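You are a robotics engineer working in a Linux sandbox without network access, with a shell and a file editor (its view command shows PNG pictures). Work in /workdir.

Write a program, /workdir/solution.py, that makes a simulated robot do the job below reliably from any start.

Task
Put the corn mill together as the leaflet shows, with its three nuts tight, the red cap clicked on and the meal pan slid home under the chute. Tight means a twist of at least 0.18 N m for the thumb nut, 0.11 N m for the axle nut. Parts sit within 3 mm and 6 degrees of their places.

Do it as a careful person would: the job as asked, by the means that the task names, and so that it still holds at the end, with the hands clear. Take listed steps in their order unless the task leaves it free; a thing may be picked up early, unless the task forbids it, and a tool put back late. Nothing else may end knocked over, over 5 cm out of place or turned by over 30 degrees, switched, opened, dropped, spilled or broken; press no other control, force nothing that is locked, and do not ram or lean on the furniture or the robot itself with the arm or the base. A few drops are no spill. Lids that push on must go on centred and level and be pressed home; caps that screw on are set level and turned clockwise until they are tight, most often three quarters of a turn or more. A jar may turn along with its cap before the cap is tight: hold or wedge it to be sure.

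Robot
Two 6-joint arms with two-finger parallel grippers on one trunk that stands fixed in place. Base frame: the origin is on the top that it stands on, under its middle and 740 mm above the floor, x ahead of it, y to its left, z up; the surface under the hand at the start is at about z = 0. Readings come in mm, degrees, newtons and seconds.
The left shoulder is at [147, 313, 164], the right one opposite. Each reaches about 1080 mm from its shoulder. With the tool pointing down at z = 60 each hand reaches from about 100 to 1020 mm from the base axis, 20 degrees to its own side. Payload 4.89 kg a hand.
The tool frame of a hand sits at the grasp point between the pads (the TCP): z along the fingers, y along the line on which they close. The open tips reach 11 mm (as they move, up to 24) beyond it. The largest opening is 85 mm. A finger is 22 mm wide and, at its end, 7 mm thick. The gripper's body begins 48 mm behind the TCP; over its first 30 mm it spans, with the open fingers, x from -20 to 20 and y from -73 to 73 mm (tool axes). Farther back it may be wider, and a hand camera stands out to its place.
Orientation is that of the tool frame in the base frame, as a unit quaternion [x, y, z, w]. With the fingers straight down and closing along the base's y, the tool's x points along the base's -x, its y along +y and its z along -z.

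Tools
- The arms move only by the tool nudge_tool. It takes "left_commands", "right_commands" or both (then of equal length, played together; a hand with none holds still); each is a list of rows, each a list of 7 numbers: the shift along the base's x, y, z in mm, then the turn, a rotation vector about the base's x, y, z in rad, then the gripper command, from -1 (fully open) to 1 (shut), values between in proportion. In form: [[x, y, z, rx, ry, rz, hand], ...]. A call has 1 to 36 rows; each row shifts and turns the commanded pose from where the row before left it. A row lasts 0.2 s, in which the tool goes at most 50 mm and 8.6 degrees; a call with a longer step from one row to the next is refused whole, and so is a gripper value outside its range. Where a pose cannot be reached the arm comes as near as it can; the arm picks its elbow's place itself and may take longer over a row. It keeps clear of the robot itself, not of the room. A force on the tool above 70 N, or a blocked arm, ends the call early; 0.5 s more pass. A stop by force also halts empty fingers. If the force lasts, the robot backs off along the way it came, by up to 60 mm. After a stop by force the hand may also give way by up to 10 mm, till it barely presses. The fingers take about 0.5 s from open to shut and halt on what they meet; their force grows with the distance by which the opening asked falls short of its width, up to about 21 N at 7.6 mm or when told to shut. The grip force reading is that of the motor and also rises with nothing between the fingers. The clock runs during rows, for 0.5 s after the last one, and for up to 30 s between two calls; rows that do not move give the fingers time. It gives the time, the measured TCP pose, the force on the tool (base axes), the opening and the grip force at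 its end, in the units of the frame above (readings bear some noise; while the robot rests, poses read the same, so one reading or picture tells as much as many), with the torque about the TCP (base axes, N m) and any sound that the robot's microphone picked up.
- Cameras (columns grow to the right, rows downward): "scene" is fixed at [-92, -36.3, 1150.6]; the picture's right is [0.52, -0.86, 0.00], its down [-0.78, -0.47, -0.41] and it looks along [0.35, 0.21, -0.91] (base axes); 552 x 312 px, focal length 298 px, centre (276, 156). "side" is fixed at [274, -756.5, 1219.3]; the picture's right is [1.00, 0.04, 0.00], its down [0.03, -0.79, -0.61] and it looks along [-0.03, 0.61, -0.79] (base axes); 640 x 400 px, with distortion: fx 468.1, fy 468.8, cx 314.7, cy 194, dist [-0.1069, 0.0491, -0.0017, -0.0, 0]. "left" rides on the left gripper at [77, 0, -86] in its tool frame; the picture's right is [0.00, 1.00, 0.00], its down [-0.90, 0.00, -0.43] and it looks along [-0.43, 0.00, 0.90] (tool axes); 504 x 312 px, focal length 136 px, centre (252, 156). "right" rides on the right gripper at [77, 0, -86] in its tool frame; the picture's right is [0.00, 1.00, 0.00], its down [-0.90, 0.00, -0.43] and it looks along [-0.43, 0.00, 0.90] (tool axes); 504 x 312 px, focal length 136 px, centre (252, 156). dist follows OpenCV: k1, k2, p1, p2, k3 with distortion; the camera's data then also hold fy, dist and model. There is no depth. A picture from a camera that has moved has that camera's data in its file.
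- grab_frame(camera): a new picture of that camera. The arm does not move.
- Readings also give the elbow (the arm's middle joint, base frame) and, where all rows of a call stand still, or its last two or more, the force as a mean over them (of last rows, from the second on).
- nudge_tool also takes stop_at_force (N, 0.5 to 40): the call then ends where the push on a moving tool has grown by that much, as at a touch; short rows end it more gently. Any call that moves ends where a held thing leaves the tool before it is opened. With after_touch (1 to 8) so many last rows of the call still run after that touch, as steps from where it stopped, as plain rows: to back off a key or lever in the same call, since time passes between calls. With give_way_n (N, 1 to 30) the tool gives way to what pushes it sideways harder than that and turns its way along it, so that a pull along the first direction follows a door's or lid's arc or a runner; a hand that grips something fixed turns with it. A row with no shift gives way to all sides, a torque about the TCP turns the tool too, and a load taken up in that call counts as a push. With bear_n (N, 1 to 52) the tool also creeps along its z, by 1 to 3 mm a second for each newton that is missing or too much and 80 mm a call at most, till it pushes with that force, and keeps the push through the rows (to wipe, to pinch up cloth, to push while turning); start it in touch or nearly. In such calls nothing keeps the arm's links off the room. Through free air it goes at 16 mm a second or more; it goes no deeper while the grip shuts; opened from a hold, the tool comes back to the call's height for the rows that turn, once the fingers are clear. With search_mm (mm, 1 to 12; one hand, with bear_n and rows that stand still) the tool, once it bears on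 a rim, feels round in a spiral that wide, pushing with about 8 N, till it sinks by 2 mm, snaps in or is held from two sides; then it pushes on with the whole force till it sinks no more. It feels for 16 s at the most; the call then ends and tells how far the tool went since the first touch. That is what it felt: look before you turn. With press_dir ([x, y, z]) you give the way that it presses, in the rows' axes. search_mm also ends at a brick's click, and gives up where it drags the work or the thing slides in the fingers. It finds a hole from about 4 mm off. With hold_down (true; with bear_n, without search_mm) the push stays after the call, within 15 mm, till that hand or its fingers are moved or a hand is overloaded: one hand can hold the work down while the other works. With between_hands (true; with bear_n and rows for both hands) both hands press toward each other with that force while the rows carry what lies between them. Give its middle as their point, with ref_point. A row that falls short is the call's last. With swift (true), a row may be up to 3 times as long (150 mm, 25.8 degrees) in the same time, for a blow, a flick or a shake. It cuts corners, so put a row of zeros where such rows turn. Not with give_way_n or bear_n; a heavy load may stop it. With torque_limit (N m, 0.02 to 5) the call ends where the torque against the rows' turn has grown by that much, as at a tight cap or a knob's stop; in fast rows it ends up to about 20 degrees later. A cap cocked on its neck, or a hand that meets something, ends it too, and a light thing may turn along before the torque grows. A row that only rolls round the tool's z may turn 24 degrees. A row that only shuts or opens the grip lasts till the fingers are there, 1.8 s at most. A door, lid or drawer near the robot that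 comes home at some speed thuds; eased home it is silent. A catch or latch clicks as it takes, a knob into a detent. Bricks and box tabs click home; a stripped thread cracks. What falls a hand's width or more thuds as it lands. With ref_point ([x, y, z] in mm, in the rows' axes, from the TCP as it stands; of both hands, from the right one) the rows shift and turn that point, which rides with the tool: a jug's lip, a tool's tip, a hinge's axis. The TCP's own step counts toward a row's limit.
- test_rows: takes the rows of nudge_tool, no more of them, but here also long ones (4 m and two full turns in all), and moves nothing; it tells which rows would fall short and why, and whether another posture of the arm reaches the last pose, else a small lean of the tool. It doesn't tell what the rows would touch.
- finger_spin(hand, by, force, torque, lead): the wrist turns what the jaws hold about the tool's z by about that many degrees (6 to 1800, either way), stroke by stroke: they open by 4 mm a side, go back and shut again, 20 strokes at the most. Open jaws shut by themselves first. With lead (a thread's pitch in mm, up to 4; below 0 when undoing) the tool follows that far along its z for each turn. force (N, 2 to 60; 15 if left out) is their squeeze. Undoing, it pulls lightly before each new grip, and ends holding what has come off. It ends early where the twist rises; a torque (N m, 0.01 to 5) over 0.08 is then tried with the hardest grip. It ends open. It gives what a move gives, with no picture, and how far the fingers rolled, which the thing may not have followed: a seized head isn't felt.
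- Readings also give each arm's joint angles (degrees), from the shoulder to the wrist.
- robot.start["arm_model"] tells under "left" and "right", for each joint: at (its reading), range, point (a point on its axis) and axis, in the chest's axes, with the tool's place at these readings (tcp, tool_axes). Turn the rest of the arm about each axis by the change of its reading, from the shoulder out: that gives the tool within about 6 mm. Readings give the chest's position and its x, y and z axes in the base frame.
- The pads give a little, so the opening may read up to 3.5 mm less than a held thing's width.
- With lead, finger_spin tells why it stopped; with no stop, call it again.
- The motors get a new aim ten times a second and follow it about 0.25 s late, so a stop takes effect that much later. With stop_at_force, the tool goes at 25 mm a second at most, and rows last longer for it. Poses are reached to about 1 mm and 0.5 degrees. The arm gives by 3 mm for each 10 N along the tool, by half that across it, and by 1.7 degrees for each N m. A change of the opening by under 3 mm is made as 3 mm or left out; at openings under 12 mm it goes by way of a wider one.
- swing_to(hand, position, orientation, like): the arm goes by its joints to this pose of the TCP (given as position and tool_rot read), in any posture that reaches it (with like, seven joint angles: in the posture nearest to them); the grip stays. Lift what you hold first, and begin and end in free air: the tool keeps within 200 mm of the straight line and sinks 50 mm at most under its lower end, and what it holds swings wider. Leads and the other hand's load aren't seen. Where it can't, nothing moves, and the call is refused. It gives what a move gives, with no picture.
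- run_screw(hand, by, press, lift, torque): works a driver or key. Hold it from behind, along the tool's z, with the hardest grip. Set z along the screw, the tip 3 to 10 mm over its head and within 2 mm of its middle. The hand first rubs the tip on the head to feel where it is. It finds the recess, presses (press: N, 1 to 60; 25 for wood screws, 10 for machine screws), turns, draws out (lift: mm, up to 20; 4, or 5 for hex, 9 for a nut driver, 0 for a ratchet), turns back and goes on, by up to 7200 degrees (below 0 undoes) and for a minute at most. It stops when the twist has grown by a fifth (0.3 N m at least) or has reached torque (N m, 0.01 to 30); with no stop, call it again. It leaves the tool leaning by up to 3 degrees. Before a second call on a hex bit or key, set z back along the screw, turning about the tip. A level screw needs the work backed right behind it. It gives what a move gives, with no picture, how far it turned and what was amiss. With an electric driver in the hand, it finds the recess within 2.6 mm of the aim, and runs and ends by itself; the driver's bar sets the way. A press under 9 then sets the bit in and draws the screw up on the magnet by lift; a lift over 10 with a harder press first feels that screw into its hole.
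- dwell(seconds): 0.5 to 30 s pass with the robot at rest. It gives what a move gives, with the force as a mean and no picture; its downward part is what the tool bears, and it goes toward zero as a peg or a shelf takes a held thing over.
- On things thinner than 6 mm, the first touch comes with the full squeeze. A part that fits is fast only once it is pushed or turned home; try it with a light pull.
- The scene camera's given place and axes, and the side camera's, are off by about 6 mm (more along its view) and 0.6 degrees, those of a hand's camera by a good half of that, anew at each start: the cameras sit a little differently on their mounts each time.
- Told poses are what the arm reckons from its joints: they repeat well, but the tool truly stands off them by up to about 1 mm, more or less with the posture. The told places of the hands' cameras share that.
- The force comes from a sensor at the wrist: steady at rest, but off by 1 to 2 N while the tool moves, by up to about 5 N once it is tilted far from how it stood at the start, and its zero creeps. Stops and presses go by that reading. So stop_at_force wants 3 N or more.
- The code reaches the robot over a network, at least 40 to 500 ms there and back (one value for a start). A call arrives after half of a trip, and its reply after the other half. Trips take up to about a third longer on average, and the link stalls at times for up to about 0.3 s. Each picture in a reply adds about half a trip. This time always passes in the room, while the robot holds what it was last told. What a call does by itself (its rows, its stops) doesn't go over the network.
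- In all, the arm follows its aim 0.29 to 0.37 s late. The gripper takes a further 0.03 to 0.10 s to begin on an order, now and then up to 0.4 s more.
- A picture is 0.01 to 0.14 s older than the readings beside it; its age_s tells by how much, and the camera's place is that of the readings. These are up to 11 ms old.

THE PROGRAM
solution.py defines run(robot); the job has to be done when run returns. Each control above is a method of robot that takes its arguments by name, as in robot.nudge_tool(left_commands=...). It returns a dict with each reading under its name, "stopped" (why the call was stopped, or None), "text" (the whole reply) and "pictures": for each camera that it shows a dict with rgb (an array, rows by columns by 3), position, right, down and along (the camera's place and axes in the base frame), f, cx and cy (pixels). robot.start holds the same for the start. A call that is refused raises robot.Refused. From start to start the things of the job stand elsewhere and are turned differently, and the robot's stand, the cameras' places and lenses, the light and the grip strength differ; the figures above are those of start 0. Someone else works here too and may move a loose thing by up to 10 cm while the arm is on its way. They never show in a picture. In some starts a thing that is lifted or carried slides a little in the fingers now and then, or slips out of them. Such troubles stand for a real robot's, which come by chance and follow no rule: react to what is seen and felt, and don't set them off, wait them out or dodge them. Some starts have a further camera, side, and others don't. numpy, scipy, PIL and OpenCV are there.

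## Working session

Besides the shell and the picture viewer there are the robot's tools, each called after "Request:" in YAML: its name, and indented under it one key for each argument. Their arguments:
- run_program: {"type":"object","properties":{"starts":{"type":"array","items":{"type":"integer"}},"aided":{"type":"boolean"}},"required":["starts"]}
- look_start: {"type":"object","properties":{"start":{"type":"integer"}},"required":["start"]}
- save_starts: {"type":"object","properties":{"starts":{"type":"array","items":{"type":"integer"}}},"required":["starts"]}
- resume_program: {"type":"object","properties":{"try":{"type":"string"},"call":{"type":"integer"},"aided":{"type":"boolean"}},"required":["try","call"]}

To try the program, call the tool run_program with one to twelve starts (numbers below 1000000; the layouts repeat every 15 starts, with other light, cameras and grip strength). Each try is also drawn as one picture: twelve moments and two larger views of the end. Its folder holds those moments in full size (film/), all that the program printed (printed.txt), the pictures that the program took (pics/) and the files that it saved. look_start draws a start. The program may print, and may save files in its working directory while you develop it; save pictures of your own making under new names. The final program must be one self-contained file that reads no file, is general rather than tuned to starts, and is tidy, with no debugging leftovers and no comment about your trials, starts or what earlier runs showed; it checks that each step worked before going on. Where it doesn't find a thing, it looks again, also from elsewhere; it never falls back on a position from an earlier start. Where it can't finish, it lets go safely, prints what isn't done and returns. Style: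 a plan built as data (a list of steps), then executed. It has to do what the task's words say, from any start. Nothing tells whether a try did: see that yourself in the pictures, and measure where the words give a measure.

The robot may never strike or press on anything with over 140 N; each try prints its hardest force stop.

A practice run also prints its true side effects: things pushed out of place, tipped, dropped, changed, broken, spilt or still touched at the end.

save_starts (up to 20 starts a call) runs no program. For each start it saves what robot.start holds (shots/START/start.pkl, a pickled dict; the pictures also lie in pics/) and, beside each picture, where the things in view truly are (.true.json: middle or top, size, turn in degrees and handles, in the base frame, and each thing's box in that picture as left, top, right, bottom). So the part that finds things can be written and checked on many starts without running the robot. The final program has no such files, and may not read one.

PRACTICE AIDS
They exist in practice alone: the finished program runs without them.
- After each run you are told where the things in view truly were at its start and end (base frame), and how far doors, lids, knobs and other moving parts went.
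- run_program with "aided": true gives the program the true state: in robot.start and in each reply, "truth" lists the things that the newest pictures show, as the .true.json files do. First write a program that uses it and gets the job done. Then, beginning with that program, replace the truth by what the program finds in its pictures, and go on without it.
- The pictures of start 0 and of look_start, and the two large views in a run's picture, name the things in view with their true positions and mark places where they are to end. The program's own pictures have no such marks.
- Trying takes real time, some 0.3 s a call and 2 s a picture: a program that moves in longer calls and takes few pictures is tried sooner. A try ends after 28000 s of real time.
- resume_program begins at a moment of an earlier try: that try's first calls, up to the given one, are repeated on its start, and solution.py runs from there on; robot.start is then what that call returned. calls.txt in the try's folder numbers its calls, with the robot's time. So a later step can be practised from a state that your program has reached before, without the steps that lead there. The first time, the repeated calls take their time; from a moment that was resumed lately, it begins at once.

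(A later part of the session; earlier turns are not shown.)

```bash
cd /workdir && cat src/35*
```

```text
# ---------------------------------------------------------------- pictures

def free_run(eye, rays, balls):
    """How far each ray runs before it meets one of the balls."""
    centres = balls[:, :3] - eye
    along = rays @ centres.T
    inside = along ** 2 - (centres ** 2).sum(1) + balls[:, 3] ** 2
    return np.where((inside > 0) & (along > 0), along - np.sqrt(abs(inside)), np.inf).min(-1)


def tinted(colours, tint):
    """How much of a tint the colours have."""
    low, high = TINT_RANGES[tint]
    return np.clip(colours @ TINTS[tint], low, high) - low


class View:
    """A hand camera's picture with its colours balanced on the wood, and how far it sees past the robot itself."""

    def __init__(self, picture, camera, body, fingers):
        self.camera, self.told = camera, pose(picture["position"])
        axes, focus = np.array([picture[axis] for axis in ("right", "down", "along")]), picture["f"]
        self.told[:3, :3] = Rotation.from_matrix(axes.T).as_matrix()
        self.lens = np.array([[focus, 0, picture["cx"] - 0.5], [0, focus, picture["cy"] - 0.5], [0, 0, 1]])
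        rgb = np.asarray(picture["rgb"], np.float32)
        red, green, blue = np.moveaxis(rgb, -1, 0)
        wood = (red > 1.03 * green) & (red < 1.4 * green) & (green > 1.12 * blue) & (green < 2 * blue) & (green > 60)
        level = np.median(rgb[wood], 0) if wood.sum() > 500 else np.array([185, 155, 110])
        self.image = cv2.GaussianBlur((rgb / level).astype(np.float32), (0, 0), 0.5)
        height, width = red.shape
        columns, rows = np.meshgrid(np.arange(1.5, width, 4), np.arange(1.5, height, 4))
        rays = unit(np.stack([columns, rows, 1 + 0 * rows], -1) @ inverse(self.lens).T @ self.frame[:3, :3].T)
        free = np.where(np.isfinite(free_run(self.eye, rays, fingers)), 0, free_run(self.eye, rays, body))
        self.steepness = cv2.resize(np.maximum(-rays[..., 2], 0).astype(np.float32), (width, height))
        self.free = cv2.resize(free, (width, height), interpolation=cv2.INTER_NEAREST)
        self.free[[0, 1, -2, -1]] = self.free[:, [0, 1, -2, -1]] = 0

    @property
    def frame(self):
        return self.told @ self.camera.correction

    @property
    def eye(self):
        return self.frame[:3, 3]

    @property
    def bare(self):
        """Where the picture has the colour of the table."""
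        red, green, blue = np.moveaxis(self.image, -1, 0)
        return (abs(red - green) < 0.13 * green) & (abs(blue - green) < 0.2 * green) & (green > 0.6)

    def project(self, points):
        rays = carry(inverse(self.frame), points) @ self.lens.T
        return rays[..., :2] / np.maximum(rays[..., 2:], 1.0)

    def shows(self, points):
        pixels = np.clip(self.project(points) + 0.5, 0, np.array(self.free.shape[::-1]) - 1).astype(int)
        return self.free[pixels[..., 1], pixels[..., 0]] > length(points - self.eye)

    def colours(self, pixels):
        return cv2.remap(self.image, pixels.astype(np.float32), None, cv2.INTER_CUBIC, borderMode=cv2.BORDER_REPLICATE)


@dataclass
class Camera:
    """How a hand camera really sits, relative to where it is told to be."""
    correction: np.ndarray = field(default_factory=pose)


def hidden(points, eye, things):
    """Which points lie behind one of the things."""
    behind = np.zeros(len(points), bool)
    for thing in things:
        if off_segment(thing.pose[:3, 3], points.mean(0), eye) < thing.kind.extent + np.ptp(points, axis=0).max():
            steps = points[:, None] + unit(eye - points)[:, None] * np.geomspace(4, 200, 28)[:, None]
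            behind |= (depth_off(thing.kind.solids, carry(inverse(thing.pose), steps)) < -0.7).any(1)
    return behind


def in_full_view(thing, view, others):
    """Whether a view shows all of a thing."""
    points = carry(thing.pose, thing.kind.edges[:, :3])
    return view.shows(points).all() and not hidden(points, view.eye, others).any()


# ---------------------------------------------------------------- fitting a shape to its edges

EDGE_TRUST = 200.0
CAMERA_FREEDOM = (3, 3, 5, 0.35, 0.35, 0.35)


class EdgeSight:
    """The edge points of a thing that one view shows, and where it shows them."""

    def __init__(self, view, thing, others=()):
        edges, points = thing.kind.edges, carry(thing.pose, thing.kind.edges[:, :3])
        facing = (unit(view.eye - points) * (edges[:, 3:5] @ thing.pose[:3, :2].T)).sum(1)
        showing = view.shows(points) & ((edges[:, 6] == ALL_ROUND) | (edges[:, 6] * (facing - 0.05) > 0))
        if showing.any():
            showing[showing] = ~hidden(points[showing], view.eye, others if thing.kind.becomes else [thing, *others])
        self.view, self.edges = view, edges[showing]

    def measure(self, frame, reach):
        """The points, how far (px) the picture's edge lies outside each, its contrast, and px per mm of their shift."""
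        view, points = self.view, carry(frame, self.edges[:, :3])
        normals = self.edges[:, 3:5] @ frame[:3, :2].T
        pixels = view.project(points)
        slopes = (view.project(points[:, None] + 0.01 * np.eye(3)) - pixels[:, None]) / 0.01
        along = unit(np.einsum("nk,nkj->nj", np.cross(frame[:3, 2], normals), slopes))
        across = along[:, ::-1] * [1, -1]
        across *= np.sign(np.einsum("nk,nkj,nj->n", normals, slopes, across))[:, None]
        offsets = np.arange(-reach - 1, reach + 1.01, 0.25)
        colours, tints = view.colours(pixels[:, None] + offsets[:, None] * across[:, None]), self.edges[:, 5]
        profile = np.where(tints[:, None] == NOT_BLACK, tinted(colours, NOT_BLACK),
                           np.einsum("nsc,nc->ns", colours, TINTS[tints.astype(int)]))
        drop, offsets = profile[:, :-6] - profile[:, 6:], offsets[3:-3]
        peaked = (drop[:, 1:-1] >= drop[:, :-2]) & (drop[:, 1:-1] > drop[:, 2:])
        best = 1 + np.argmax(peaked * drop[:, 1:-1] * np.exp(-0.5 * (offsets[1:-1] / reach) ** 2), 1)
        before, peak, after = (drop[np.arange(len(best)), best + k] for k in (-1, 0, 1))
        bend = np.maximum(2 * peak - before - after, 1e-6)
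        offset = offsets[best] + np.clip(0.125 * (after - before) / bend, -0.25, 0.25)
        contrast = np.clip((peak - 0.06) / 0.3, 0, 1) * peaked[np.arange(len(best)), best - 1]
        return points, offset, contrast, np.einsum("nkj,nj->nk", slopes, across)


def sensitivity(frame, points, gains):
    """Pixels per mm and per degree, for shifts and turns of points about a frame's own axes."""
    gains = gains @ frame[:3, :3]
    return np.hstack([gains, np.radians(np.cross(carry(inverse(frame), points), gains))])


def fit(thing, views, freedom, others=(), reach=3.0, pivot=None, camera=None):
    """The thing moved onto its edges in the views, with how well it then matches.

    freedom gives the likely shifts and turns along the axes of the pivot frame (its own by default).
    With a camera, that camera's correction is fitted along with it.
    """
    pivot = thing.pose if pivot is None else pivot
    spread = np.array([*freedom, *(CAMERA_FREEDOM if camera else ())], float) + 1e-3
    change, placed = np.zeros(len(spread)), thing
    if camera:
        change[6:] = [*camera.correction[:3, 3], *np.degrees(turn_between(pose(), camera.correction))]
    for turn, width in enumerate((reach, reach, (reach + 1.25) / 2, 1.5, 1.25, 1.25)):
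        if turn in (0, 3):
            sights = [sight for sight in (EdgeSight(view, placed, others) for view in views) if len(sight.edges)]
            if not sights:
                return replace(thing, match=0.0)
        normal, pull, agreement = np.diag(spread ** -2), -change / spread ** 2, []
        for sight in sights:
            points, offset, contrast, gains = sight.measure(placed.pose, round(width * 4) / 4)
            rows = sensitivity(pivot, points, gains)
            if camera:
                rows = np.hstack([rows, -sensitivity(sight.view.frame, points, gains)])
            weight = contrast / (1 + (offset / (0.35 * width)) ** 2) ** 2 * EDGE_TRUST / max(len(points), 30)
            normal, pull = normal + rows.T @ (rows * weight[:, None]), pull + rows.T @ (weight * offset)
            agreement.append(contrast * np.exp(-(offset / 0.7) ** 2))
        change += np.linalg.solve(normal, pull)
        placed = replace(thing, pose=pivot @ small_pose(change) @ inverse(pivot) @ thing.pose)
        if camera:
            camera.correction = small_pose(change[6:])
    agreement = np.concatenate(agreement)
    one_view = np.where(thing.kind.edges[:, 6] == ALL_ROUND, 1, 0.5).sum()
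    return replace(placed, match=agreement.sum() / max(len(agreement), one_view))


def standing(kind, shift=8.0, turn=8.0, rise=0.0):
    """The freedom of a thing that stands level."""
    return shift, shift, rise, 0, 0, turn if kind.period else 0


# ---------------------------------------------------------------- finding things on the table

IN_REACH = np.array([[-200.0, -900], [800, 900]])
FOUND = 0.3
FEET = [drum(76, 0, 100, (60, 420)), drum(76, 0, 100, (60, -420)), *STAND]


def around(frames, reach, table=IN_REACH):
    """The oblong piece of the table round some frames."""
    places = np.array([frame[:2, 3] for frame in frames])
    return np.clip([places.min(0) - reach, places.max(0) + reach], *table)


def longest_run(flags):
    """Where the longest run of true flags begins and ends."""
    return max(np.flatnonzero(np.diff(np.r_[0, flags, 0])).reshape(-1, 2), key=np.ptp)


class Map:
    """The views laid over one another on level planes, on a grid of the table."""

    def __init__(self, views, cell, blockers=(), area=IN_REACH):
        self.views, self.cell, self.layers, self.corner = views, cell, {}, area[0]
        self.size = tuple(np.ceil((area[1] - area[0]) / cell).astype(int))
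        self.weights = []
        for view in views:
            clear = cv2.erode(np.isinf(view.free).astype(np.uint8), np.ones((13, 13)))
            for corners in (corners for thing in blockers for corners in outlines(thing)):
                cv2.fillConvexPoly(clear, cv2.convexHull(np.clip(view.project(corners), -3e3, 3e3).astype(np.int32)), 0)
            self.weights.append(clear * view.steepness ** 8 * np.float32(300 / max(view.eye[2], 200)) ** 2)
        columns, rows = np.meshgrid(*map(np.arange, self.size))
        ground = np.dstack([self.corner[0] + cell * columns, self.corner[1] + cell * rows, 5 + 0 * rows])
        self.free = depth_off(FEET, ground) > 12
        for thing in blockers:
            self.free &= depth_off(thing.kind.solids[:1], carry(inverse(thing.pose), ground)) > 6

    def overlay(self, z, amounts):
        """The mean at that height of an amount that is given for each view's pixels, and where it is seen at all."""
        total = np.zeros((*self.size[::-1], 2), np.float32)
        grid = np.array([[self.cell, 0, self.corner[0]], [0, self.cell, self.corner[1]], [0, 0, z], [0, 0, 1]])
        for view, weight, amount in zip(self.views, self.weights, amounts):
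            total += cv2.warpPerspective(np.dstack([amount * weight, weight]).astype(np.float32),
                                         view.lens @ inverse(view.frame)[:3] @ grid, self.size,
                                         flags=cv2.INTER_LINEAR | cv2.WARP_INVERSE_MAP)
        seen = total[..., 1] > 0.01
        return np.where(seen, total[..., 0] / (total[..., 1] + 1e-9), 0), seen

    def layer(self, z, tint):
        if (z, tint) not in self.layers:
            self.layers[z, tint] = self.overlay(z, (tinted(view.image, tint) for view in self.views))
        return self.layers[z, tint]

    def table_top(self):
        """The lower and the upper corner of the oblong whose rows and columns all show bare wood, less a margin."""
        bare, _ = self.overlay(0, (view.bare for view in self.views))
        wide = cv2.morphologyEx((bare > 0.6).astype(np.uint8), cv2.MORPH_OPEN, np.ones((int(30 / self.cell),) * 2))
        rows = longest_run(wide.sum(1) > 50 / self.cell)
        columns = longest_run(wide[slice(*rows)].sum(0) > 50 / self.cell)
        return self.corner + self.cell * np.c_[columns, rows] + [[40], [-40]]

    def contrast(self, edges, yaw, inset):
        """For each place, how much more of their tint lies inside than outside edges of one height and tint."""
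        z, tint = edges[0, 2], int(edges[0, 5])
        amount, seen = self.layer(z, tint)
        half, score = int((length(edges[:, :2]).max() + inset) / self.cell) + 2, 0
        for way, unseen in ((1, 0), (-1, tinted(np.ones(3), tint) + 0.3)):
            points = (edges[:, :2] - way * inset * edges[:, 3:5]) @ pose(yaw=yaw)[:2, :2].T
            columns, rows = np.round(points / self.cell).astype(int).T + half
            kernel = np.zeros((2 * half + 1,) * 2, np.float32)
            np.add.at(kernel, (rows, columns), way / len(edges))
            score += cv2.filter2D(amount + np.float32(unseen) * ~seen, -1, kernel, borderType=cv2.BORDER_REPLICATE)
        return score

    def candidates(self, kind, count):
        """The poses at which the kind's edges fit best; a small thing has to show all of them."""
        edges = kind.edges[kind.edges[:, 6] != NEAR_SIDE]
        groups = [edges[(edges[:, 2] == z) & (edges[:, 5] == tint)] for z, tint in np.unique(edges[:, [2, 5]], axis=0)]
        shares = np.array([len(group) / len(edges) for group in groups], np.float32)[:, None, None]
        span = length(edges[:, :2]).max()
        inset = np.clip(span / 25, 2.6, 6)
        best, best_yaw = np.full(self.size[::-1], -1.0), np.zeros(self.size[::-1])
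        for yaw in np.arange(0, kind.period or 1, min(np.degrees(1.6 * inset / span), 15)):
            scores = np.array([self.contrast(group, yaw, inset) for group in groups])
            score = (np.clip(scores, 0, 1) ** shares).prod(0) if span < 60 else (scores * shares).sum(0)
            best_yaw[score > best] = yaw
            best = np.maximum(best, score)
        best[~self.free] = -1
        found = []
        for _ in range(count):
            row, column = np.unravel_index(best.argmax(), best.shape)
            at = self.corner + self.cell * np.array([column, row])
            found.append(Thing(kind, pose((*at, 0), best_yaw[row, column]), best[row, column]))
            cv2.circle(best, (int(column), int(row)), int(max(span, 20) / self.cell), -1, -1)
        return found


def outlines(thing):
    """For each of a thing's solids, points whose hull encloses it."""
    ring = np.stack([np.cos(np.arange(12) * np.pi / 6), np.sin(np.arange(12) * np.pi / 6)], -1)
    for x, y, half_x, half_y, r0, r1, z0, z1, _ in thing.kind.solids:
        corners = (x, y) + np.sign(ring.round(3)) * (half_x, half_y)
        rims = [np.c_[corners + (radius + 2) * ring, np.full(12, z)] for radius, z in ((r0, z0), (r1, z1))]
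        yield carry(thing.pose, np.vstack(rims))


def best_views(thing, views, count, others=()):
    """The views that show a thing largest and most from above."""
    middle, points = carry(thing.pose, (0, 0, thing.kind.height)), carry(thing.pose, thing.kind.edges[::5, :3])
    worth = [(view.shows(points) & ~hidden(points, view.eye, others)).mean() * unit(view.eye - middle)[2] ** 2
             / length(view.eye - middle) for view in views]
    return [views[k] for k in np.argsort(worth)[::-1][:count] if worth[k] > 0.3 * max(worth)]


def crowd(a, b):
    """Whether two things would have to share room."""
    if gap(a.pose, b.pose) > a.kind.radius + b.kind.radius:
        return False
    small, large = sorted((a, b), key=lambda thing: thing.kind.radius)
    ground = small.kind.balls[small.kind.balls[:, 2] < 5, :3] * [1, 1, 0.6]
    return depth_off(large.kind.solids, carry(inverse(large.pose) @ small.pose, ground)).min() < 1


def spot_parts(views, wanted, known, area, fallen=False):
    """The best matches for a list of kinds, in the room that the known things leave; with fallen, any way up."""
    table, guesses = Map(views, 2.0, known, area), []
    for kind in [*dict.fromkeys(wanted), *(kind for kind in FALLEN if fallen and kind.part in wanted)]:
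        candidates = table.candidates(kind, kind.count + (2 if kind.radius > 40 else 6))
        for guess, yaw in itertools.product(candidates, range(0, kind.period, 90) if kind.becomes else [0]):
            if guess.match > 0.05:
                turned = replace(guess, pose=guess.pose @ pose(yaw=yaw), upset=fallen and guess.kind.part in STUBBY)
                guesses.append(fit(turned, best_views(guess, views, 4, known), standing(kind), known, reach=2))
    found, wanted = [], [kind.part for kind in wanted]
    for guess in sorted(guesses, key=lambda guess: -guess.match - 0.1 * (guess.kind.part.radius > 40)):
        if guess.match > FOUND and guess.kind.part in wanted and not any(crowd(guess, near) for near in found + known):
            found.append(guess)
            wanted.remove(guess.kind.part)
    return found


# ---------------------------------------------------------------- telling which way up a stubby part is

LIKE_ENOUGH, STANDING_BONUS = 0.8, 0.004


def correlation(look, drawing, blur):
    """How well a blurred drawing matches a slightly larger look, where it does so best."""
    blurred = cv2.GaussianBlur(drawing.astype(np.float32), (0, 0), blur)
    return cv2.matchTemplate(look.astype(np.float32), blurred, cv2.TM_CCOEFF_NORMED).max()


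def resemblance(thing, view):
    """How well a stubby part matches its look in a view, both in outline and as lit from above with a dark bore."""
    solids, bore, tint = STUBBY[thing.kind.part]
    frame = thing.pose @ thing.kind.upright
    middle, half = carry(frame, (0, 0, thing.kind.part.height / 2)), int(thing.kind.part.radius) + 7
    way = unit(middle - view.eye)
    aside = unit(np.cross(way, view.frame[:3, 1]))
    screen = middle + np.mgrid[-half:half + 1, -half:half + 1].T @ [aside, np.cross(way, aside)]
    inner = screen[3:-3, 3:-3, None]
    rays = carry(inverse(frame), inner + unit(inner - view.eye) * np.arange(-16, 16, 0.7)[:, None])
    depth = depth_off(solids, rays)
    hits = np.take_along_axis(rays, np.maximum(depth, 0).argmin(-1)[..., None, None], 2)[:, :, 0]
    facing_up = depth_off(solids, hits + frame[2, :3] / 2) - depth_off(solids, hits - frame[2, :3] / 2)
    cover = np.clip(0.5 - depth.min(-1), 0, 1)
    shade = cover * (depth_off([bore], hits) > 0) * (1 + facing_up)
    colours, pixel = view.colours(view.project(screen)), length(middle - view.eye) / view.lens[0, 0]
    return (correlation(colours @ TINTS[tint] / (colours.max(-1) + 0.05), cover, 0.8 * pixel)
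            + correlation(tinted(colours, tint), shade, 1.45 * pixel)) / 2


def way_up(thing, views):
    """The stubby part put the way up and round that is most like its look in the views."""
    part, choices = thing.kind.part, []
    for kind in (kind for kind in (part, *FALLEN) if kind.part is part):
        on_side = kind.becomes is part
        for yaw in range(0, 360, 15) if on_side else [0]:
            choice = Thing(kind, pose(thing.pose[:3, 3], yaw))
            choice.match = np.mean([resemblance(choice, view) for view in views]) + STANDING_BONUS * (not on_side)
            choices.append(choice)
    return max(choices, key=lambda choice: choice.match)
```

```bash
cd /workdir && cat src/40* src/50*
```

```text
# ---------------------------------------------------------------- driving an arm

ROWS_A_CALL = 36
FALLEN_SHORT = 8.0


class Arm:
    """One arm with its hand: what it reads and its basic moves."""

    def __init__(self, robot, side, readings):
        self.robot, self.side, self.readings = robot, side, readings
        self.opening, self.aim, self.load, self.heard_click = self.width, self.pose, None, False

    @property
    def pose(self):
        frame = pose(self.readings[f"{self.side}_position"])
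        frame[:3, :3] = Rotation.from_quat(self.readings[f"{self.side}_tool_rot"]).as_matrix()
        return frame

    @property
    def joints(self):
        return np.array(self.readings[f"{self.side}_joint angles"], float)[[0, 1, 3, 4, 5, 6]]

    @property
    def width(self):
        return self.readings[f"{self.side}_gripper_width"]

    @property
    def twist(self):
        return self.readings[f"{self.side}_torque"][2]

    @property
    def roll_room(self):
        """How far the wrist can still turn clockwise and anticlockwise."""
        roll = SIDES[self.side] * self.joints[5]
        return JOINT_HIGH[5] + roll, JOINT_HIGH[5] - roll

    def call(self, control, **arguments):
        try:
            reply = getattr(self.robot, control)(**arguments)
        except self.robot.Refused as refusal:
            raise Setback(f"{control} was refused: {refusal}") from refusal
        self.readings.update(reply)
        self.heard_click |= any(sound in str(reply.get("heard")) for sound in ("snap", "click"))
        return reply

    def commands(self, start, poses):
        """The rows that lead from start through the poses."""
        hand = float(np.clip(1 - 2 * self.opening / FULL_OPENING, -1, 1))
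        rows = [[*(b[:3, 3] - a[:3, 3]), *turn_between(a, b), hand] for a, b in zip([start, *poses], poses)]
        return np.array(rows).tolist()

    def can_follow(self, poses):
        """Whether the robot itself finds all the poses in reach, from one to the next."""
        poses = list(poses)[::-1][::len(poses) // ROWS_A_CALL + 1][::-1]
        reply = self.call("test_rows", **{f"{self.side}_commands": self.commands(self.aim, poses)})
        return "fall short" not in reply["text"]

    def follow(self, poses, **options):
        """Runs through the poses, a row each, and returns why it stopped early, if it did."""
        rows, stopped = self.commands(self.aim, poses), None
        while rows and not stopped:
            stopped = self.call("nudge_tool", **{f"{self.side}_commands": rows[:ROWS_A_CALL]}, **options)["stopped"]
            rows = rows[ROWS_A_CALL:]
        if not stopped and "bear_n" not in options and length(self.pose[:3, 3] - poses[-1][:3, 3]) > FALLEN_SHORT:
            stopped = "it fell short"
        self.aim = self.pose if stopped or "bear_n" in options else poses[-1]
        return stopped

    def move(self, goal, step=40.0, **options):
        return self.follow(line(self.aim, goal, step), **options)

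    def stay(self, rows=1, **options):
        return self.follow([self.aim] * rows, **options)

    def open_to(self, opening):
        self.opening = opening
        return self.stay()

    def align(self, goal, within=0.3):
        """Comes down on a pose from the same side each time, which takes up the play in the joints."""
        outward = unit((goal[:3, 3] - [60, 420 * SIDES[self.side], 0]) * [1, 1, 0])
        above = shifted(goal, 2 * np.cross(UP, outward) + 3 * UP)
        for _ in range(3):
            stopped = self.follow([*line(self.aim, above, 25), above, goal])
            self.aim = self.pose
            if stopped or gap(self.pose, goal) < within:
                break
        return stopped


# ---------------------------------------------------------------- the work place

# Camera places (x, y on the arm's own side, z), with the hand's yaw and tilt, for looking over the table.
SURVEY = [(400, 130, 300, 0, 0), (170, 150, 300, 0, 10), (250, 350, 300, 0, 20), (430, 420, 300, 0, 0),
          (230, 580, 300, 0, 25)]
FURTHER = [(100, 620, 300, 60, 20), (400, 600, 300, 0, 0), (560, 330, 340, 180, 0), (330, 250, 280, 90, 0),
           (120, 220, 280, 0, 25), (200, 20, 300, 0, 10), (400, 0, 320, 180, 0)]
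# Tool places (x, z) and yaws over the mill, for calibrating a camera.
CALIBRATION = [(0, 215, 0), (0, 215, 90), (0, 215, 180), (0, 215, 270), (100, 140, 0), (-100, 140, 180)]
# The tool's distances and leans for looking round a place on the table, and at a part from close by.
ROUND = [(165, 0), (250, 0), (230, 25), (230, -25)]
CLOSE = [(58, -15), (60, 0), (90, 0), (90, 25), (130, 0), *ROUND]
MOVED_BY, BOUNCED_BY = 150.0, 220.0
LOOKS, SURVEYS = 8, 3


def camera_over(at, yaw, tilt):
    """The tool pose that puts the hand's camera at a point."""
    tool = pose(yaw=yaw, pitch=180 + tilt)
    return shifted(tool, np.array(at) - carry(tool, CAMERA_AT))


@dataclass
class Load:
    """A part in the fingers, with its pose in the tool frame and the pose in which it stood."""
    kind: Kind
    pose: np.ndarray
    origin: np.ndarray

    @property
    def balls(self):
        return np.c_[carry(self.pose, self.kind.balls[:, :3]), self.kind.balls[:, 3]]


class Cell:
    """The robot and what it knows of the things round it."""

    def __init__(self, robot):
        self.robot, self.readings = robot, dict(robot.start)
        self.arms = {side: Arm(robot, side, self.readings) for side in SIDES}
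        self.cameras = {side: Camera() for side in SIDES}
        self.mill = self.leaflet = self.table = None
        self.mill_for, self.loose, self.fitted, self.table_points, self.attempted, self.lost = {}, [], [], [], [], []

    @property
    def fixed(self):
        return [thing for thing in (self.mill, self.leaflet, *self.fitted) if thing]

    @property
    def things(self):
        return self.fixed + self.loose

    @property
    def joints(self):
        return {side: arm.joints for side, arm in self.arms.items()}

    @property
    def unfitted(self):
        return [kind for kind in PARTS for _ in range(kind.count - sum(thing.kind is kind for thing in self.fitted))]

    def part(self, kind):
        return next(thing for thing in self.fitted if thing.kind is kind)

    def others(self, thing):
        return [other for other in self.things if other is not thing]

    def space(self, side, without=None):
        return Space(side, self.others(without), self.arms[OTHER[side]].joints)

    def view(self, side, picture):
        arm, other = self.arms[side], self.arms[OTHER[side]]
        return View(picture, self.cameras[side], *robot_balls(side, arm.joints, other.joints, arm.width))

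    def look(self, side):
        return self.view(side, self.robot.grab_frame(camera=side)["pictures"][side])

    def path(self, side, goal):
        """A free path to a tool pose or to joint angles, closer by the robot itself if need be, or None."""
        arm, space = self.arms[side], self.space(side)
        joints = joints_for(side, goal)[0] if np.ndim(goal) == 2 else goal
        opening, load = (arm.width, arm.load.balls) if arm.load else (arm.opening, None)
        path = space.route(arm.joints, joints, opening, load)
        return replace(space, leeway=LEEWAY).route(arm.joints, joints, opening, load) if path is None else path

    def travel(self, side, path):
        arm = self.arms[side]
        if path is None:
            raise Setback(f"the {side} arm has no free path")
        stopped = len(path) and arm.follow([*path, path[-1]])
        if stopped:
            raise Setback(f"the {side} arm did not arrive: {stopped}")

    def go(self, side, goal):
        self.travel(side, self.path(side, goal))

    def retreat_for(self, side, park):
        """The posture that an arm has to be in for the other one to reach its park; None if none will do."""
        arm, other = self.arms[side], self.arms[OTHER[side]]
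        for retreat in (arm.joints, *(parked(side, *place) for place in PARKS)):
            if (Space(other.side, self.things, retreat).route(other.joints, park, other.opening) is not None
                    and self.path(side, retreat) is not None):
                return retreat
        return None

    def make_way(self, side, park=None):
        """Parks the other arm, so that this one can work."""
        park = parked(OTHER[side]) if park is None else park
        retreat = self.retreat_for(side, park)
        if retreat is None:
            raise Setback("the arms are in each other's way")
        self.go(side, retreat)
        self.go(OTHER[side], park)

    def has_paths(self, plan, shift):
        """Whether the arm can get to the part, and with it to its goal shifted by so much."""
        thing, side, opening = plan.thing, plan.side, open_width(plan.thing.kind)
        retreat, space = self.retreat_for(side, plan.park), Space(side, self.others(thing), plan.park)
        if retreat is None:
            return False
        over_part = joints_for(side, hover(space, thing.pose @ plan.grasp, opening))[0]
        over_goal = joints_for(side, shifted(plan.goal @ plan.grasp, shift))[0]
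        load = Load(thing.kind, inverse(plan.grasp), thing.pose)
        return (Space(side, self.things, plan.park).route(retreat, over_part, opening) is not None
                and space.route(over_part, over_goal, thing.kind.hold.width, load.balls) is not None)

    def path_to_part(self, plan):
        """Gets both arms ready for a plan; returns the path to over its part, or None if the robot can't reach it."""
        side, arm, grasp = plan.side, self.arms[plan.side], plan.thing.pose @ plan.grasp
        self.make_way(side, plan.park)
        arm.open_to(open_width(plan.thing.kind))
        over = hover(self.space(side, plan.thing), grasp, arm.opening)
        path = self.path(side, over)
        return path if path is not None and arm.can_follow([*path, *line(over, grasp, 25)]) else None

    def choose(self, plans, shift):
        """Takes the hand over a part by the best plan that is unlike those that came to nothing; None if none works."""
        plans, blocked = [plan for plan in plans if sum(plan.likeness(other) == 1 for other in self.attempted) < 3], []
        for _ in range(min(len(plans), 16)):
            plan = max(plans, key=lambda plan: plan.worth - 3 * sum(map(plan.likeness, self.attempted))
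                       - 8 * sum(plan.likeness(other) for other in blocked if np.allclose(other.park, plan.park)))
            path = self.path_to_part(plan) if self.has_paths(plan, shift) else None
            if path is not None:
                self.attempted.append(plan)
                self.travel(plan.side, path)
                return plan
            blocked.append(plan)
            plans = [other for other in plans if other is not plan]
        return None

    def look_from(self, side, tools, count=np.inf):
        """Views from those of the tool poses that can be reached, up to a count."""
        views = []
        for tool in tools:
            if len(views) < count and self.space(side).room_at(tool, self.arms[side].opening)[0] > 8:
                try:
                    self.go(side, tool)
                    views.append(self.look(side))
                except Setback:
                    continue
        return views

    def look_over(self, side, places):
        """Views from camera places on the arm's own side."""
        sign = SIDES[side]
        return self.look_from(side, [camera_over((x, y * sign, z), yaw * sign, tilt) for x, y, z, yaw, tilt in places])

    def look_round(self, side, at, choices, count):
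        """Views of a place on the table, from all sides and at the first distances and leans that can be reached."""
        self.arms[side].open_to(FULL_OPENING)
        return self.look_from(side, [pose((*at, 0), yaw, 180 + tilt) @ pose((0, 0, -back))
                                     for back, tilt in choices for yaw in (0, 90, 180, 270)], count)

    def find_mill(self):
        """Finds the mill and the leaflet that stands behind it."""
        views = [self.view(side, self.robot.start["pictures"][side]) for side in SIDES]
        for side, y in (("left", 0), ("left", 250), ("right", 250), (None, None)):
            table = Map(views, 4.0)
            mill = table.candidates(MILL, 1)[0]
            leaflets = [found for found in table.candidates(LEAFLET, 8) if gap(found.pose, mill.pose) < 400]
            if mill.match > (0.33 if side else 0.2) and leaflets and leaflets[0].match > 0.5:
                self.mill, self.leaflet = replace(mill, doubt=8), replace(leaflets[0], doubt=10)
                return
            if side:
                self.make_way(side)
                views += self.look_over(side, [(330, y, 470, 0, 0)])
        raise Stuck("the mill and its leaflet were not found")

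    def calibrate(self, side):
        """Finds how the hand's camera sits and where the mill is for this arm; returns the views that it took."""
        self.make_way(side)
        tools = np.array([self.mill.pose @ pose((x, 0, z), yaw, 180) for x, z, yaw in CALIBRATION])
        near = self.look_from(side, tools[np.argsort(-np.nan_to_num(joints_for(side, tools)[:, 5]))])
        wide, camera, fits = self.look_over(side, SURVEY), self.cameras[side], []
        closer = Map(near, 3.0, area=around([self.mill.pose], 240)).candidates(MILL, 1)[0]
        for mill in (self.mill, closer, replace(closer, pose=closer.pose @ pose(yaw=180))):
            camera.correction = pose()
            for views, reach in ((near, 5), (near + wide[:2], 2)):
                mill = fit(mill, views, standing(MILL, rise=0.7), reach=reach, camera=camera)
            fits.append((mill, camera.correction))
        mill, camera.correction = max(fits, key=lambda found: found[0].match)
        if len(near) < 3 or mill.match < 0.4:
            raise Stuck(f"the {side} camera could not be calibrated on the mill")
        self.mill_for[side], self.mill = mill.pose, replace(mill, doubt=0)
        return near + wide

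    def prepare(self):
        """Calibrates both cameras and finds everything."""
        self.find_mill()
        views = [view for side in SIDES for view in self.calibrate(side)]
        leaflet = fit(self.leaflet, best_views(self.leaflet, views, 5), standing(LEAFLET), reach=4)
        self.leaflet = replace(leaflet, doubt=3) if leaflet.match > 0.4 else self.leaflet
        self.table = Map(views, 4.0, [self.mill]).table_top()
        self.survey(views)
        self.table_points = [thing.pose[:2, 3] for thing in self.things]

    def survey(self, views=()):
        """Finds the loose parts in the views, and looks from other places while any is missing."""
        views, fallen = list(views), not views
        rounds = [(side, places) for places in ((FURTHER,) if views else (SURVEY, FURTHER)) for side in SIDES]
        for side, places in [*rounds, (None, None)]:
            if len(views) > len(SURVEY):
                self.loose = spot_parts(views, self.unfitted, self.fixed, self.table, fallen)
                if len(self.loose) == len(self.unfitted):
                    return
            if side:
                self.make_way(side)
                views += self.look_over(side, places)

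    def search(self, side, kind, places):
        """Looks for a lost part, standing or fallen, round the places where it was."""
        stops = np.linspace(places[0][:2, 3], places[-1][:2, 3], int(gap(places[0], places[-1]) / 150) + 1)
        views = [view for stop in stops for view in self.look_round(side, stop, ROUND, 4 if len(stops) < 3 else 2)]
        self.loose += spot_parts(views, [kind.part], self.things, around(places, BOUNCED_BY, self.table), fallen=True)

    def inspect(self, thing):
        """Looks at a stubby part from close by and from all sides, to tell which way up it is."""
        views = []
        for side in sorted(SIDES, key=lambda side: -SIDES[side] * thing.pose[1, 3]):
            if len(views) < 3:
                self.make_way(side)
                views += self.look_round(side, thing.pose[:2, 3], CLOSE, 4)
        self.loose.remove(thing)
        area = around([thing.pose], MOVED_BY, self.table)
        for seen in [*spot_parts(views, [thing.kind.part], self.things, area, fallen=True), thing]:
            whole = [view for view in views if in_full_view(seen, view, self.things)]
            showing = best_views(seen, whole or views, 4, self.things)
            if showing and (placed := way_up(seen, showing)).match > LIKE_ENOUGH:
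                self.loose.append(replace(placed, upset=gap(seen.pose, thing.pose) > 40))
                return

    def find(self, kind):
        """The loose parts of a kind, standing ones first, once it is known where and how they lie."""
        surveys = 0
        for _ in range(LOOKS):
            parts = [thing for thing in self.loose if thing.kind.part is kind]
            upset = [thing for thing in parts if thing.upset]
            if upset:
                self.inspect(upset[0])
            elif parts:
                return sorted(parts, key=lambda thing: thing.kind is not kind)
            elif surveys < SURVEYS:
                surveys += 1
                self.survey()
        raise Stuck(f"the {kind.name} was not found")

    def review(self, side, view, target):
        """Follows the loose parts in a view to where they are now; says whether the target is still in its place."""
        in_place = False
        for thing in sorted(self.loose, key=lambda thing: thing is not target):
            others = self.others(thing)
            if thing is not target and not (gap(thing.pose, target.pose) < 220 and in_full_view(thing, view, others)):
                continue
            seen = fit(thing, [view], standing(thing.kind), others)
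            if seen.match <= FOUND:
                area = around([thing.pose], MOVED_BY + thing.kind.radius, self.table)
                found = spot_parts([view], [thing.kind], others, area)
                if not found and thing is target:
                    self.loose.remove(thing)
                    self.lost.append((side, thing.kind, [thing.pose]))
                    raise Setback(f"the {thing.kind.name} is no longer where it was")
                thing.pose = found[0].pose if found else thing.pose
            elif thing is target:
                in_place, thing.pose = True, seen.pose
        return in_place
```

```bash
cd /workdir && cat src/60*
```

```text
# ---------------------------------------------------------------- taking and setting down

TOUCH, TUG = 4.0, 14.0


def holds(arm):
    """Whether the fingers stand as wide as the part that they should be holding."""
    return arm.load is not None and arm.load.kind.hold.width - 4.5 < arm.width < arm.load.kind.hold.width + 3


def held_pose(arm):
    return arm.pose @ arm.load.pose


def foot_of(arm):
    """The height of the held part's foot."""
    return held_pose(arm)[2, 3]


def tool_for(arm, part_pose):
    """The tool pose that puts the held part in a pose."""
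    return part_pose @ inverse(arm.load.pose)


def come_down(arm, over, goal, gently):
    """Goes down the line from over to goal, feeling its way over the last stretch; returns whether it met something."""
    if arm.aim[2, 3] > goal[2, 3] + gently + 5 and arm.move(toward(goal, over, gently), 30):
        return True
    return bool(arm.move(goal, 5, stop_at_force=TOUCH + 1))


def pick(cell, plan):
    """Grips the part under the hand and lifts it."""
    side, thing, kind = plan.side, plan.thing, plan.thing.kind
    arm, views = cell.arms[side], [cell.look(side)]
    if not cell.review(side, views[0], thing):
        raise Setback(f"the {kind.name} has been moved")
    grasp, space = thing.pose @ plan.grasp, cell.space(side, thing)
    if room_over(space, grasp[None], arm.opening).max() < -2:
        raise Setback(f"something is in the way of the {kind.name}")
    over = hover(space, grasp, arm.opening)
    if come_down(arm, over, grasp, kind.height - kind.hold.low + 8):
        raise Setback(f"the fingers met something over the {kind.name}")
    views.append(cell.look(side))
    seen = fit(thing, views, standing(kind, rise=0.5), cell.others(thing))
    if kind in LOOKALIKE:
        tell_apart(cell, thing, seen, views)
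    if seen.match < FOUND or gap(seen.pose, thing.pose) > FINGER_ROOM / 2:
        raise Setback(f"the {kind.name} is not between the fingers")
    arm.open_to(0)
    held = squared_up(inverse(arm.pose) @ seen.pose, plan.grasp, kind)
    arm.load = Load(kind, held, arm.pose @ held)
    cell.loose.remove(thing)
    if not holds(arm):
        raise Setback(f"the {kind.name} was not gripped")
    eased = toward(grasp, over, 12)
    stopped = arm.follow([*line(grasp, eased, 6), *line(eased, over, 30)])
    if stopped or not holds(arm):
        raise Setback(f"the {kind.name} did not come up with the hand")
    check_hold(arm, cell.look(side))


def tell_apart(cell, thing, seen, views):
    """Swaps a part's name with its lookalike's if close views show that they were mixed up."""
    rival = fit(replace(thing, kind=LOOKALIKE[thing.kind]), views, standing(thing.kind, rise=0.5), cell.others(thing))
    twins = [other for other in cell.loose if other.kind is rival.kind]
    if twins and rival.match > seen.match:
        min(twins, key=lambda other: other.match).kind = thing.kind
        thing.kind, thing.pose, thing.match = rival.kind, rival.pose, 1.0
        raise Setback(f"that is a {rival.kind.name}")


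def squared_up(held, grasp, kind):
    """A part's pose in the tool frame once the closing pads have centred it, and turned it if it has flats."""
    if kind.hold.spots == Hold.spots:
        return shifted(held, (0, -held[1, 3], 0))
    held = inverse(grasp) @ pose((grasp @ held)[:3, 3])
    return shifted(held, (0, -carry(held, (grasp[0, 3], 0, 0))[1], 0))


def seen_in_fingers(arm, view, slide, freedom):
    """The held part fitted in a view, beginning that far down the fingers, and how far down it then lies."""
    kind, held = arm.load.kind, held_pose(arm)
    pads = arm.pose @ pose((0, 0, tip_reach(kind.hold.width) - 4))
    swing = 3.0 if kind.radius > 40 else 0.5
    guess = Thing(kind, shifted(held, slide * pads[:3, 2]))
    seen = fit(guess, [view], (0.3, 0.2, freedom, 0, swing, 0.3), reach=5, pivot=pads)
    return seen, (inverse(pads) @ seen.pose @ inverse(held) @ pads)[2, 3]


def check_hold(arm, view):
    """Makes sure that the held part has not slid far down the fingers."""
    (near, _), *lower = (seen_in_fingers(arm, view, slide, 2.5) for slide in (0, 7, 14, 21))
    far, slide = max(lower, key=lambda found: found[0].match)
    if slide > 5 and far.match > max(near.match + 0.1, FOUND):
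        arm.load.pose = inverse(arm.pose) @ far.pose
        raise Setback(f"the {arm.load.kind.name} has slid down the fingers")


def measure_load(cell, side):
    """Looks at the held part, which may have slid or swung a little between the pads; returns the view."""
    arm, view = cell.arms[side], cell.look(side)
    check_hold(arm, view)
    (slid, slide), (in_place, _) = (seen_in_fingers(arm, view, 0, freedom) for freedom in (2.5, 0.1))
    if not holds(arm) or slid.match < 0.08:
        raise Setback(f"the {arm.load.kind.name} does not sit in the fingers as it did")
    arm.load.pose = inverse(arm.pose) @ (slid if slide > 2 else in_place).pose
    return view


def let_go(cell, side):
    """Opens the fingers and draws them straight up."""
    arm = cell.arms[side]
    kind, arm.load = arm.load.kind, None
    arm.open_to(max(kind.hold.width + 10, arm.width + 6))
    withdraw(cell, side)


def withdraw(cell, side):
    """Raises the hand clear of whatever stands under it; says whether it came up freely."""
    arm = cell.arms[side]
    arm.aim, options = arm.pose, {}
    if gap(arm.aim, cell.mill.pose) < 130:
        top = max(thing.pose[2, 3] + thing.kind.height for thing in [cell.mill, *cell.fitted])
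        foot = foot_of(arm) if arm.load else arm.aim[2, 3] - tip_reach(arm.width)
        goal, options = raised(arm.aim, max(top + 12 - foot, 0)), {"stop_at_force": TUG} if arm.load else {}
    else:
        goal = hover(cell.space(side), arm.aim, arm.width) if arm.aim[2, 3] < TRAVEL_HEIGHT - 30 else arm.aim
    eased = raised(arm.aim, 1)
    return goal[2, 3] < eased[2, 3] or not arm.follow([eased, *line(eased, goal, 25), goal], **options)


def set_down(cell, side, goal, unsure=True):
    """Stands the held part on the table, pressing a large one level if it has swung in the fingers."""
    arm = cell.arms[side]
    kind = arm.load.kind
    tool = tool_for(arm, goal)
    over = hover(cell.space(side), tool, open_width(kind))
    path = cell.path(side, over)
    cell.travel(side, cell.path(side, toward(tool, over, 70)) if path is None else path)
    if not come_down(arm, over, raised(tool, 8), 25):
        arm.move(raised(tool, -22), 2, stop_at_force=TOUCH)
    if kind.radius > 40 and foot_of(arm) > 5:
        arm.move(tool, 2, stop_at_force=TUG)
    if not holds(arm) or foot_of(arm) > 15:
        raise Setback(f"the {kind.name} did not reach the table")
    let_go(cell, side)
    cell.loose.append(Thing(kind, goal, upset=unsure and kind.part in STUBBY))


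def free_spots(cell, thing):
    """Poses on the table, between the things that stood on it, with the most room round the part first."""
    hull = cv2.convexHull(np.array(cell.table_points, np.float32))
    places = [(x, y, 0) for x in range(150, 500, 20) for y in range(-400, 401, 20)
              if cv2.pointPolygonTest(hull, (x, y), True) > 25]
    yaws = [0] if thing.kind.any_way_round else range(0, thing.kind.period, 45)
    spots = np.array([pose(at, yaw) for at in places for yaw in yaws])
    ground = balls_at(spots, thing.kind.balls[thing.kind.balls[:, 2] < 5])[..., :3]
    room = depth_off(FEET, ground).min(1) - 60
    for other in cell.others(thing):
        room = np.minimum(room, depth_off(other.kind.solids, carry(inverse(other.pose), ground)).min(1))
    worth = np.minimum(room, 60) - length(spots[:, :2, 3] - thing.pose[:2, 3]) / 40
    chosen = []
    for spot in spots[room > 22][np.argsort(-worth[room > 22])]:
        if len(chosen) < 24 and all(gap(spot, other) > 45 or spot[:, 0] @ other[:, 0] < 0.1 for other in chosen):
            chosen.append(spot)
    return chosen


def turns_of(kind, spot):
    """The ways round in which a part can stand at a spot."""
    return np.array([spot @ pose(yaw=yaw) for yaw in range(0, 360, 30 if kind.any_way_round else kind.period)])


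def stage(cell, thing, suits=lambda moved: True):
    """Moves a part to a free spot that suits, with the hand leaning if need be; says whether it found a way."""
    spots = list(itertools.islice((spot for spot in free_spots(cell, thing) if suits(replace(thing, pose=spot))), 5))
    for tilt in TILTS if spots else ():
        goals = np.vstack([turns_of(thing.kind, spot) for spot in spots])
        plan = cell.choose(carries(thing, cell.things, cell.joints, goals, rises(70), tilt), 70 * UP)
        if plan:
            pick(cell, plan)
            set_down(cell, plan.side, plan.goal, unsure=False)
            return True
    return False


def upright_carries(cell, thing, things, tilt):
    """The ways to give a fallen part its quarter turn on the way to a free spot."""
    kind = thing.kind.part
    goals = [turns_of(kind, spot) @ inverse(thing.kind.turn) for spot in free_spots(cell, Thing(kind, thing.pose))[:4]]
    return carries(thing, things, cell.joints, np.vstack(goals), rises(70), tilt) if goals else []


def stand_up(cell, thing):
    """Takes a fallen part with the hand leaning one way and sets it down leaning the other; says whether it could."""
    kind, frames = thing.kind, alike(thing.kind, thing.pose)
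    for tilt in RIGHTING_TILTS:
        choices = [upright_carries(cell, replace(thing, pose=frame), cell.others(thing), tilt) for frame in frames]
        for plans in sorted(filter(None, choices), key=lambda plans: -max(plan.worth for plan in plans))[:3]:
            thing.pose = plans[0].thing.pose
            plan = cell.choose([replace(plan, thing=thing) for plan in plans], 70 * UP)
            if plan:
                pick(cell, plan)
                arm, goal = cell.arms[plan.side], plan.goal @ kind.turn
                arm.load = Load(kind.becomes, arm.load.pose @ kind.turn, goal)
                set_down(cell, plan.side, goal)
                return True
    return False


def hindrances(cell, part):
    """The loose things that stand in the way of the best grasps that a part would have without them."""
    kind, others = part.kind, [thing for thing in cell.loose if thing is not part]

    def blocks(thing, plan):
        space = Space(plan.side, [thing], plan.park)
        return room_over(space, (part.pose @ plan.grasp)[None], open_width(kind)).max() <= 0

    for tilt in TILTS:
        plans = carries(part, cell.fixed, cell.joints, part.pose[None], rises(70), tilt)
        blocking = [[thing for thing in others if blocks(thing, plan)]
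                    for plan in sorted(plans, key=lambda plan: -plan.worth)[:8]]
        if any(blocking):
            return list(dict.fromkeys(thing for things in sorted(blocking, key=len) for thing in things))
    return []


def put_back(cell, side):
    """Stands the held part where it came from or, failing that, on a free spot."""
    arm = cell.arms[side]
    kind, origin = arm.load.kind, arm.load.origin
    goals = [pose((*origin[:2, 3], 0), yaw_of(origin))]
    for spot in free_spots(cell, Thing(kind, origin))[:6]:
        turns = turns_of(kind, spot)
        room = room_along(cell.space(side), tool_for(arm, turns), rises(70), open_width(kind))
        if room.max() > 3:
            goals.append(turns[room.argmax()])
    for goal in goals:
        try:
            return set_down(cell, side, goal)
        except Setback:
            if not holds(arm):
                raise
            withdraw(cell, side)
    raise Stuck(f"there is no room to put the {kind.name} down")


def clear_hands(cell):
    """Gets both hands empty and clear of the things."""
    for side, arm in cell.arms.items():
        if arm.load and not holds(arm):
            cell.lost.append((side, arm.load.kind, [arm.load.origin, held_pose(arm)]))
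            let_go(cell, side)
        elif not withdraw(cell, side) and arm.load:
            name = arm.load.kind.name
            let_go(cell, side)
            raise Stuck(f"the {name} is jammed on the mill")
        elif arm.load:
            put_back(cell, side)
```

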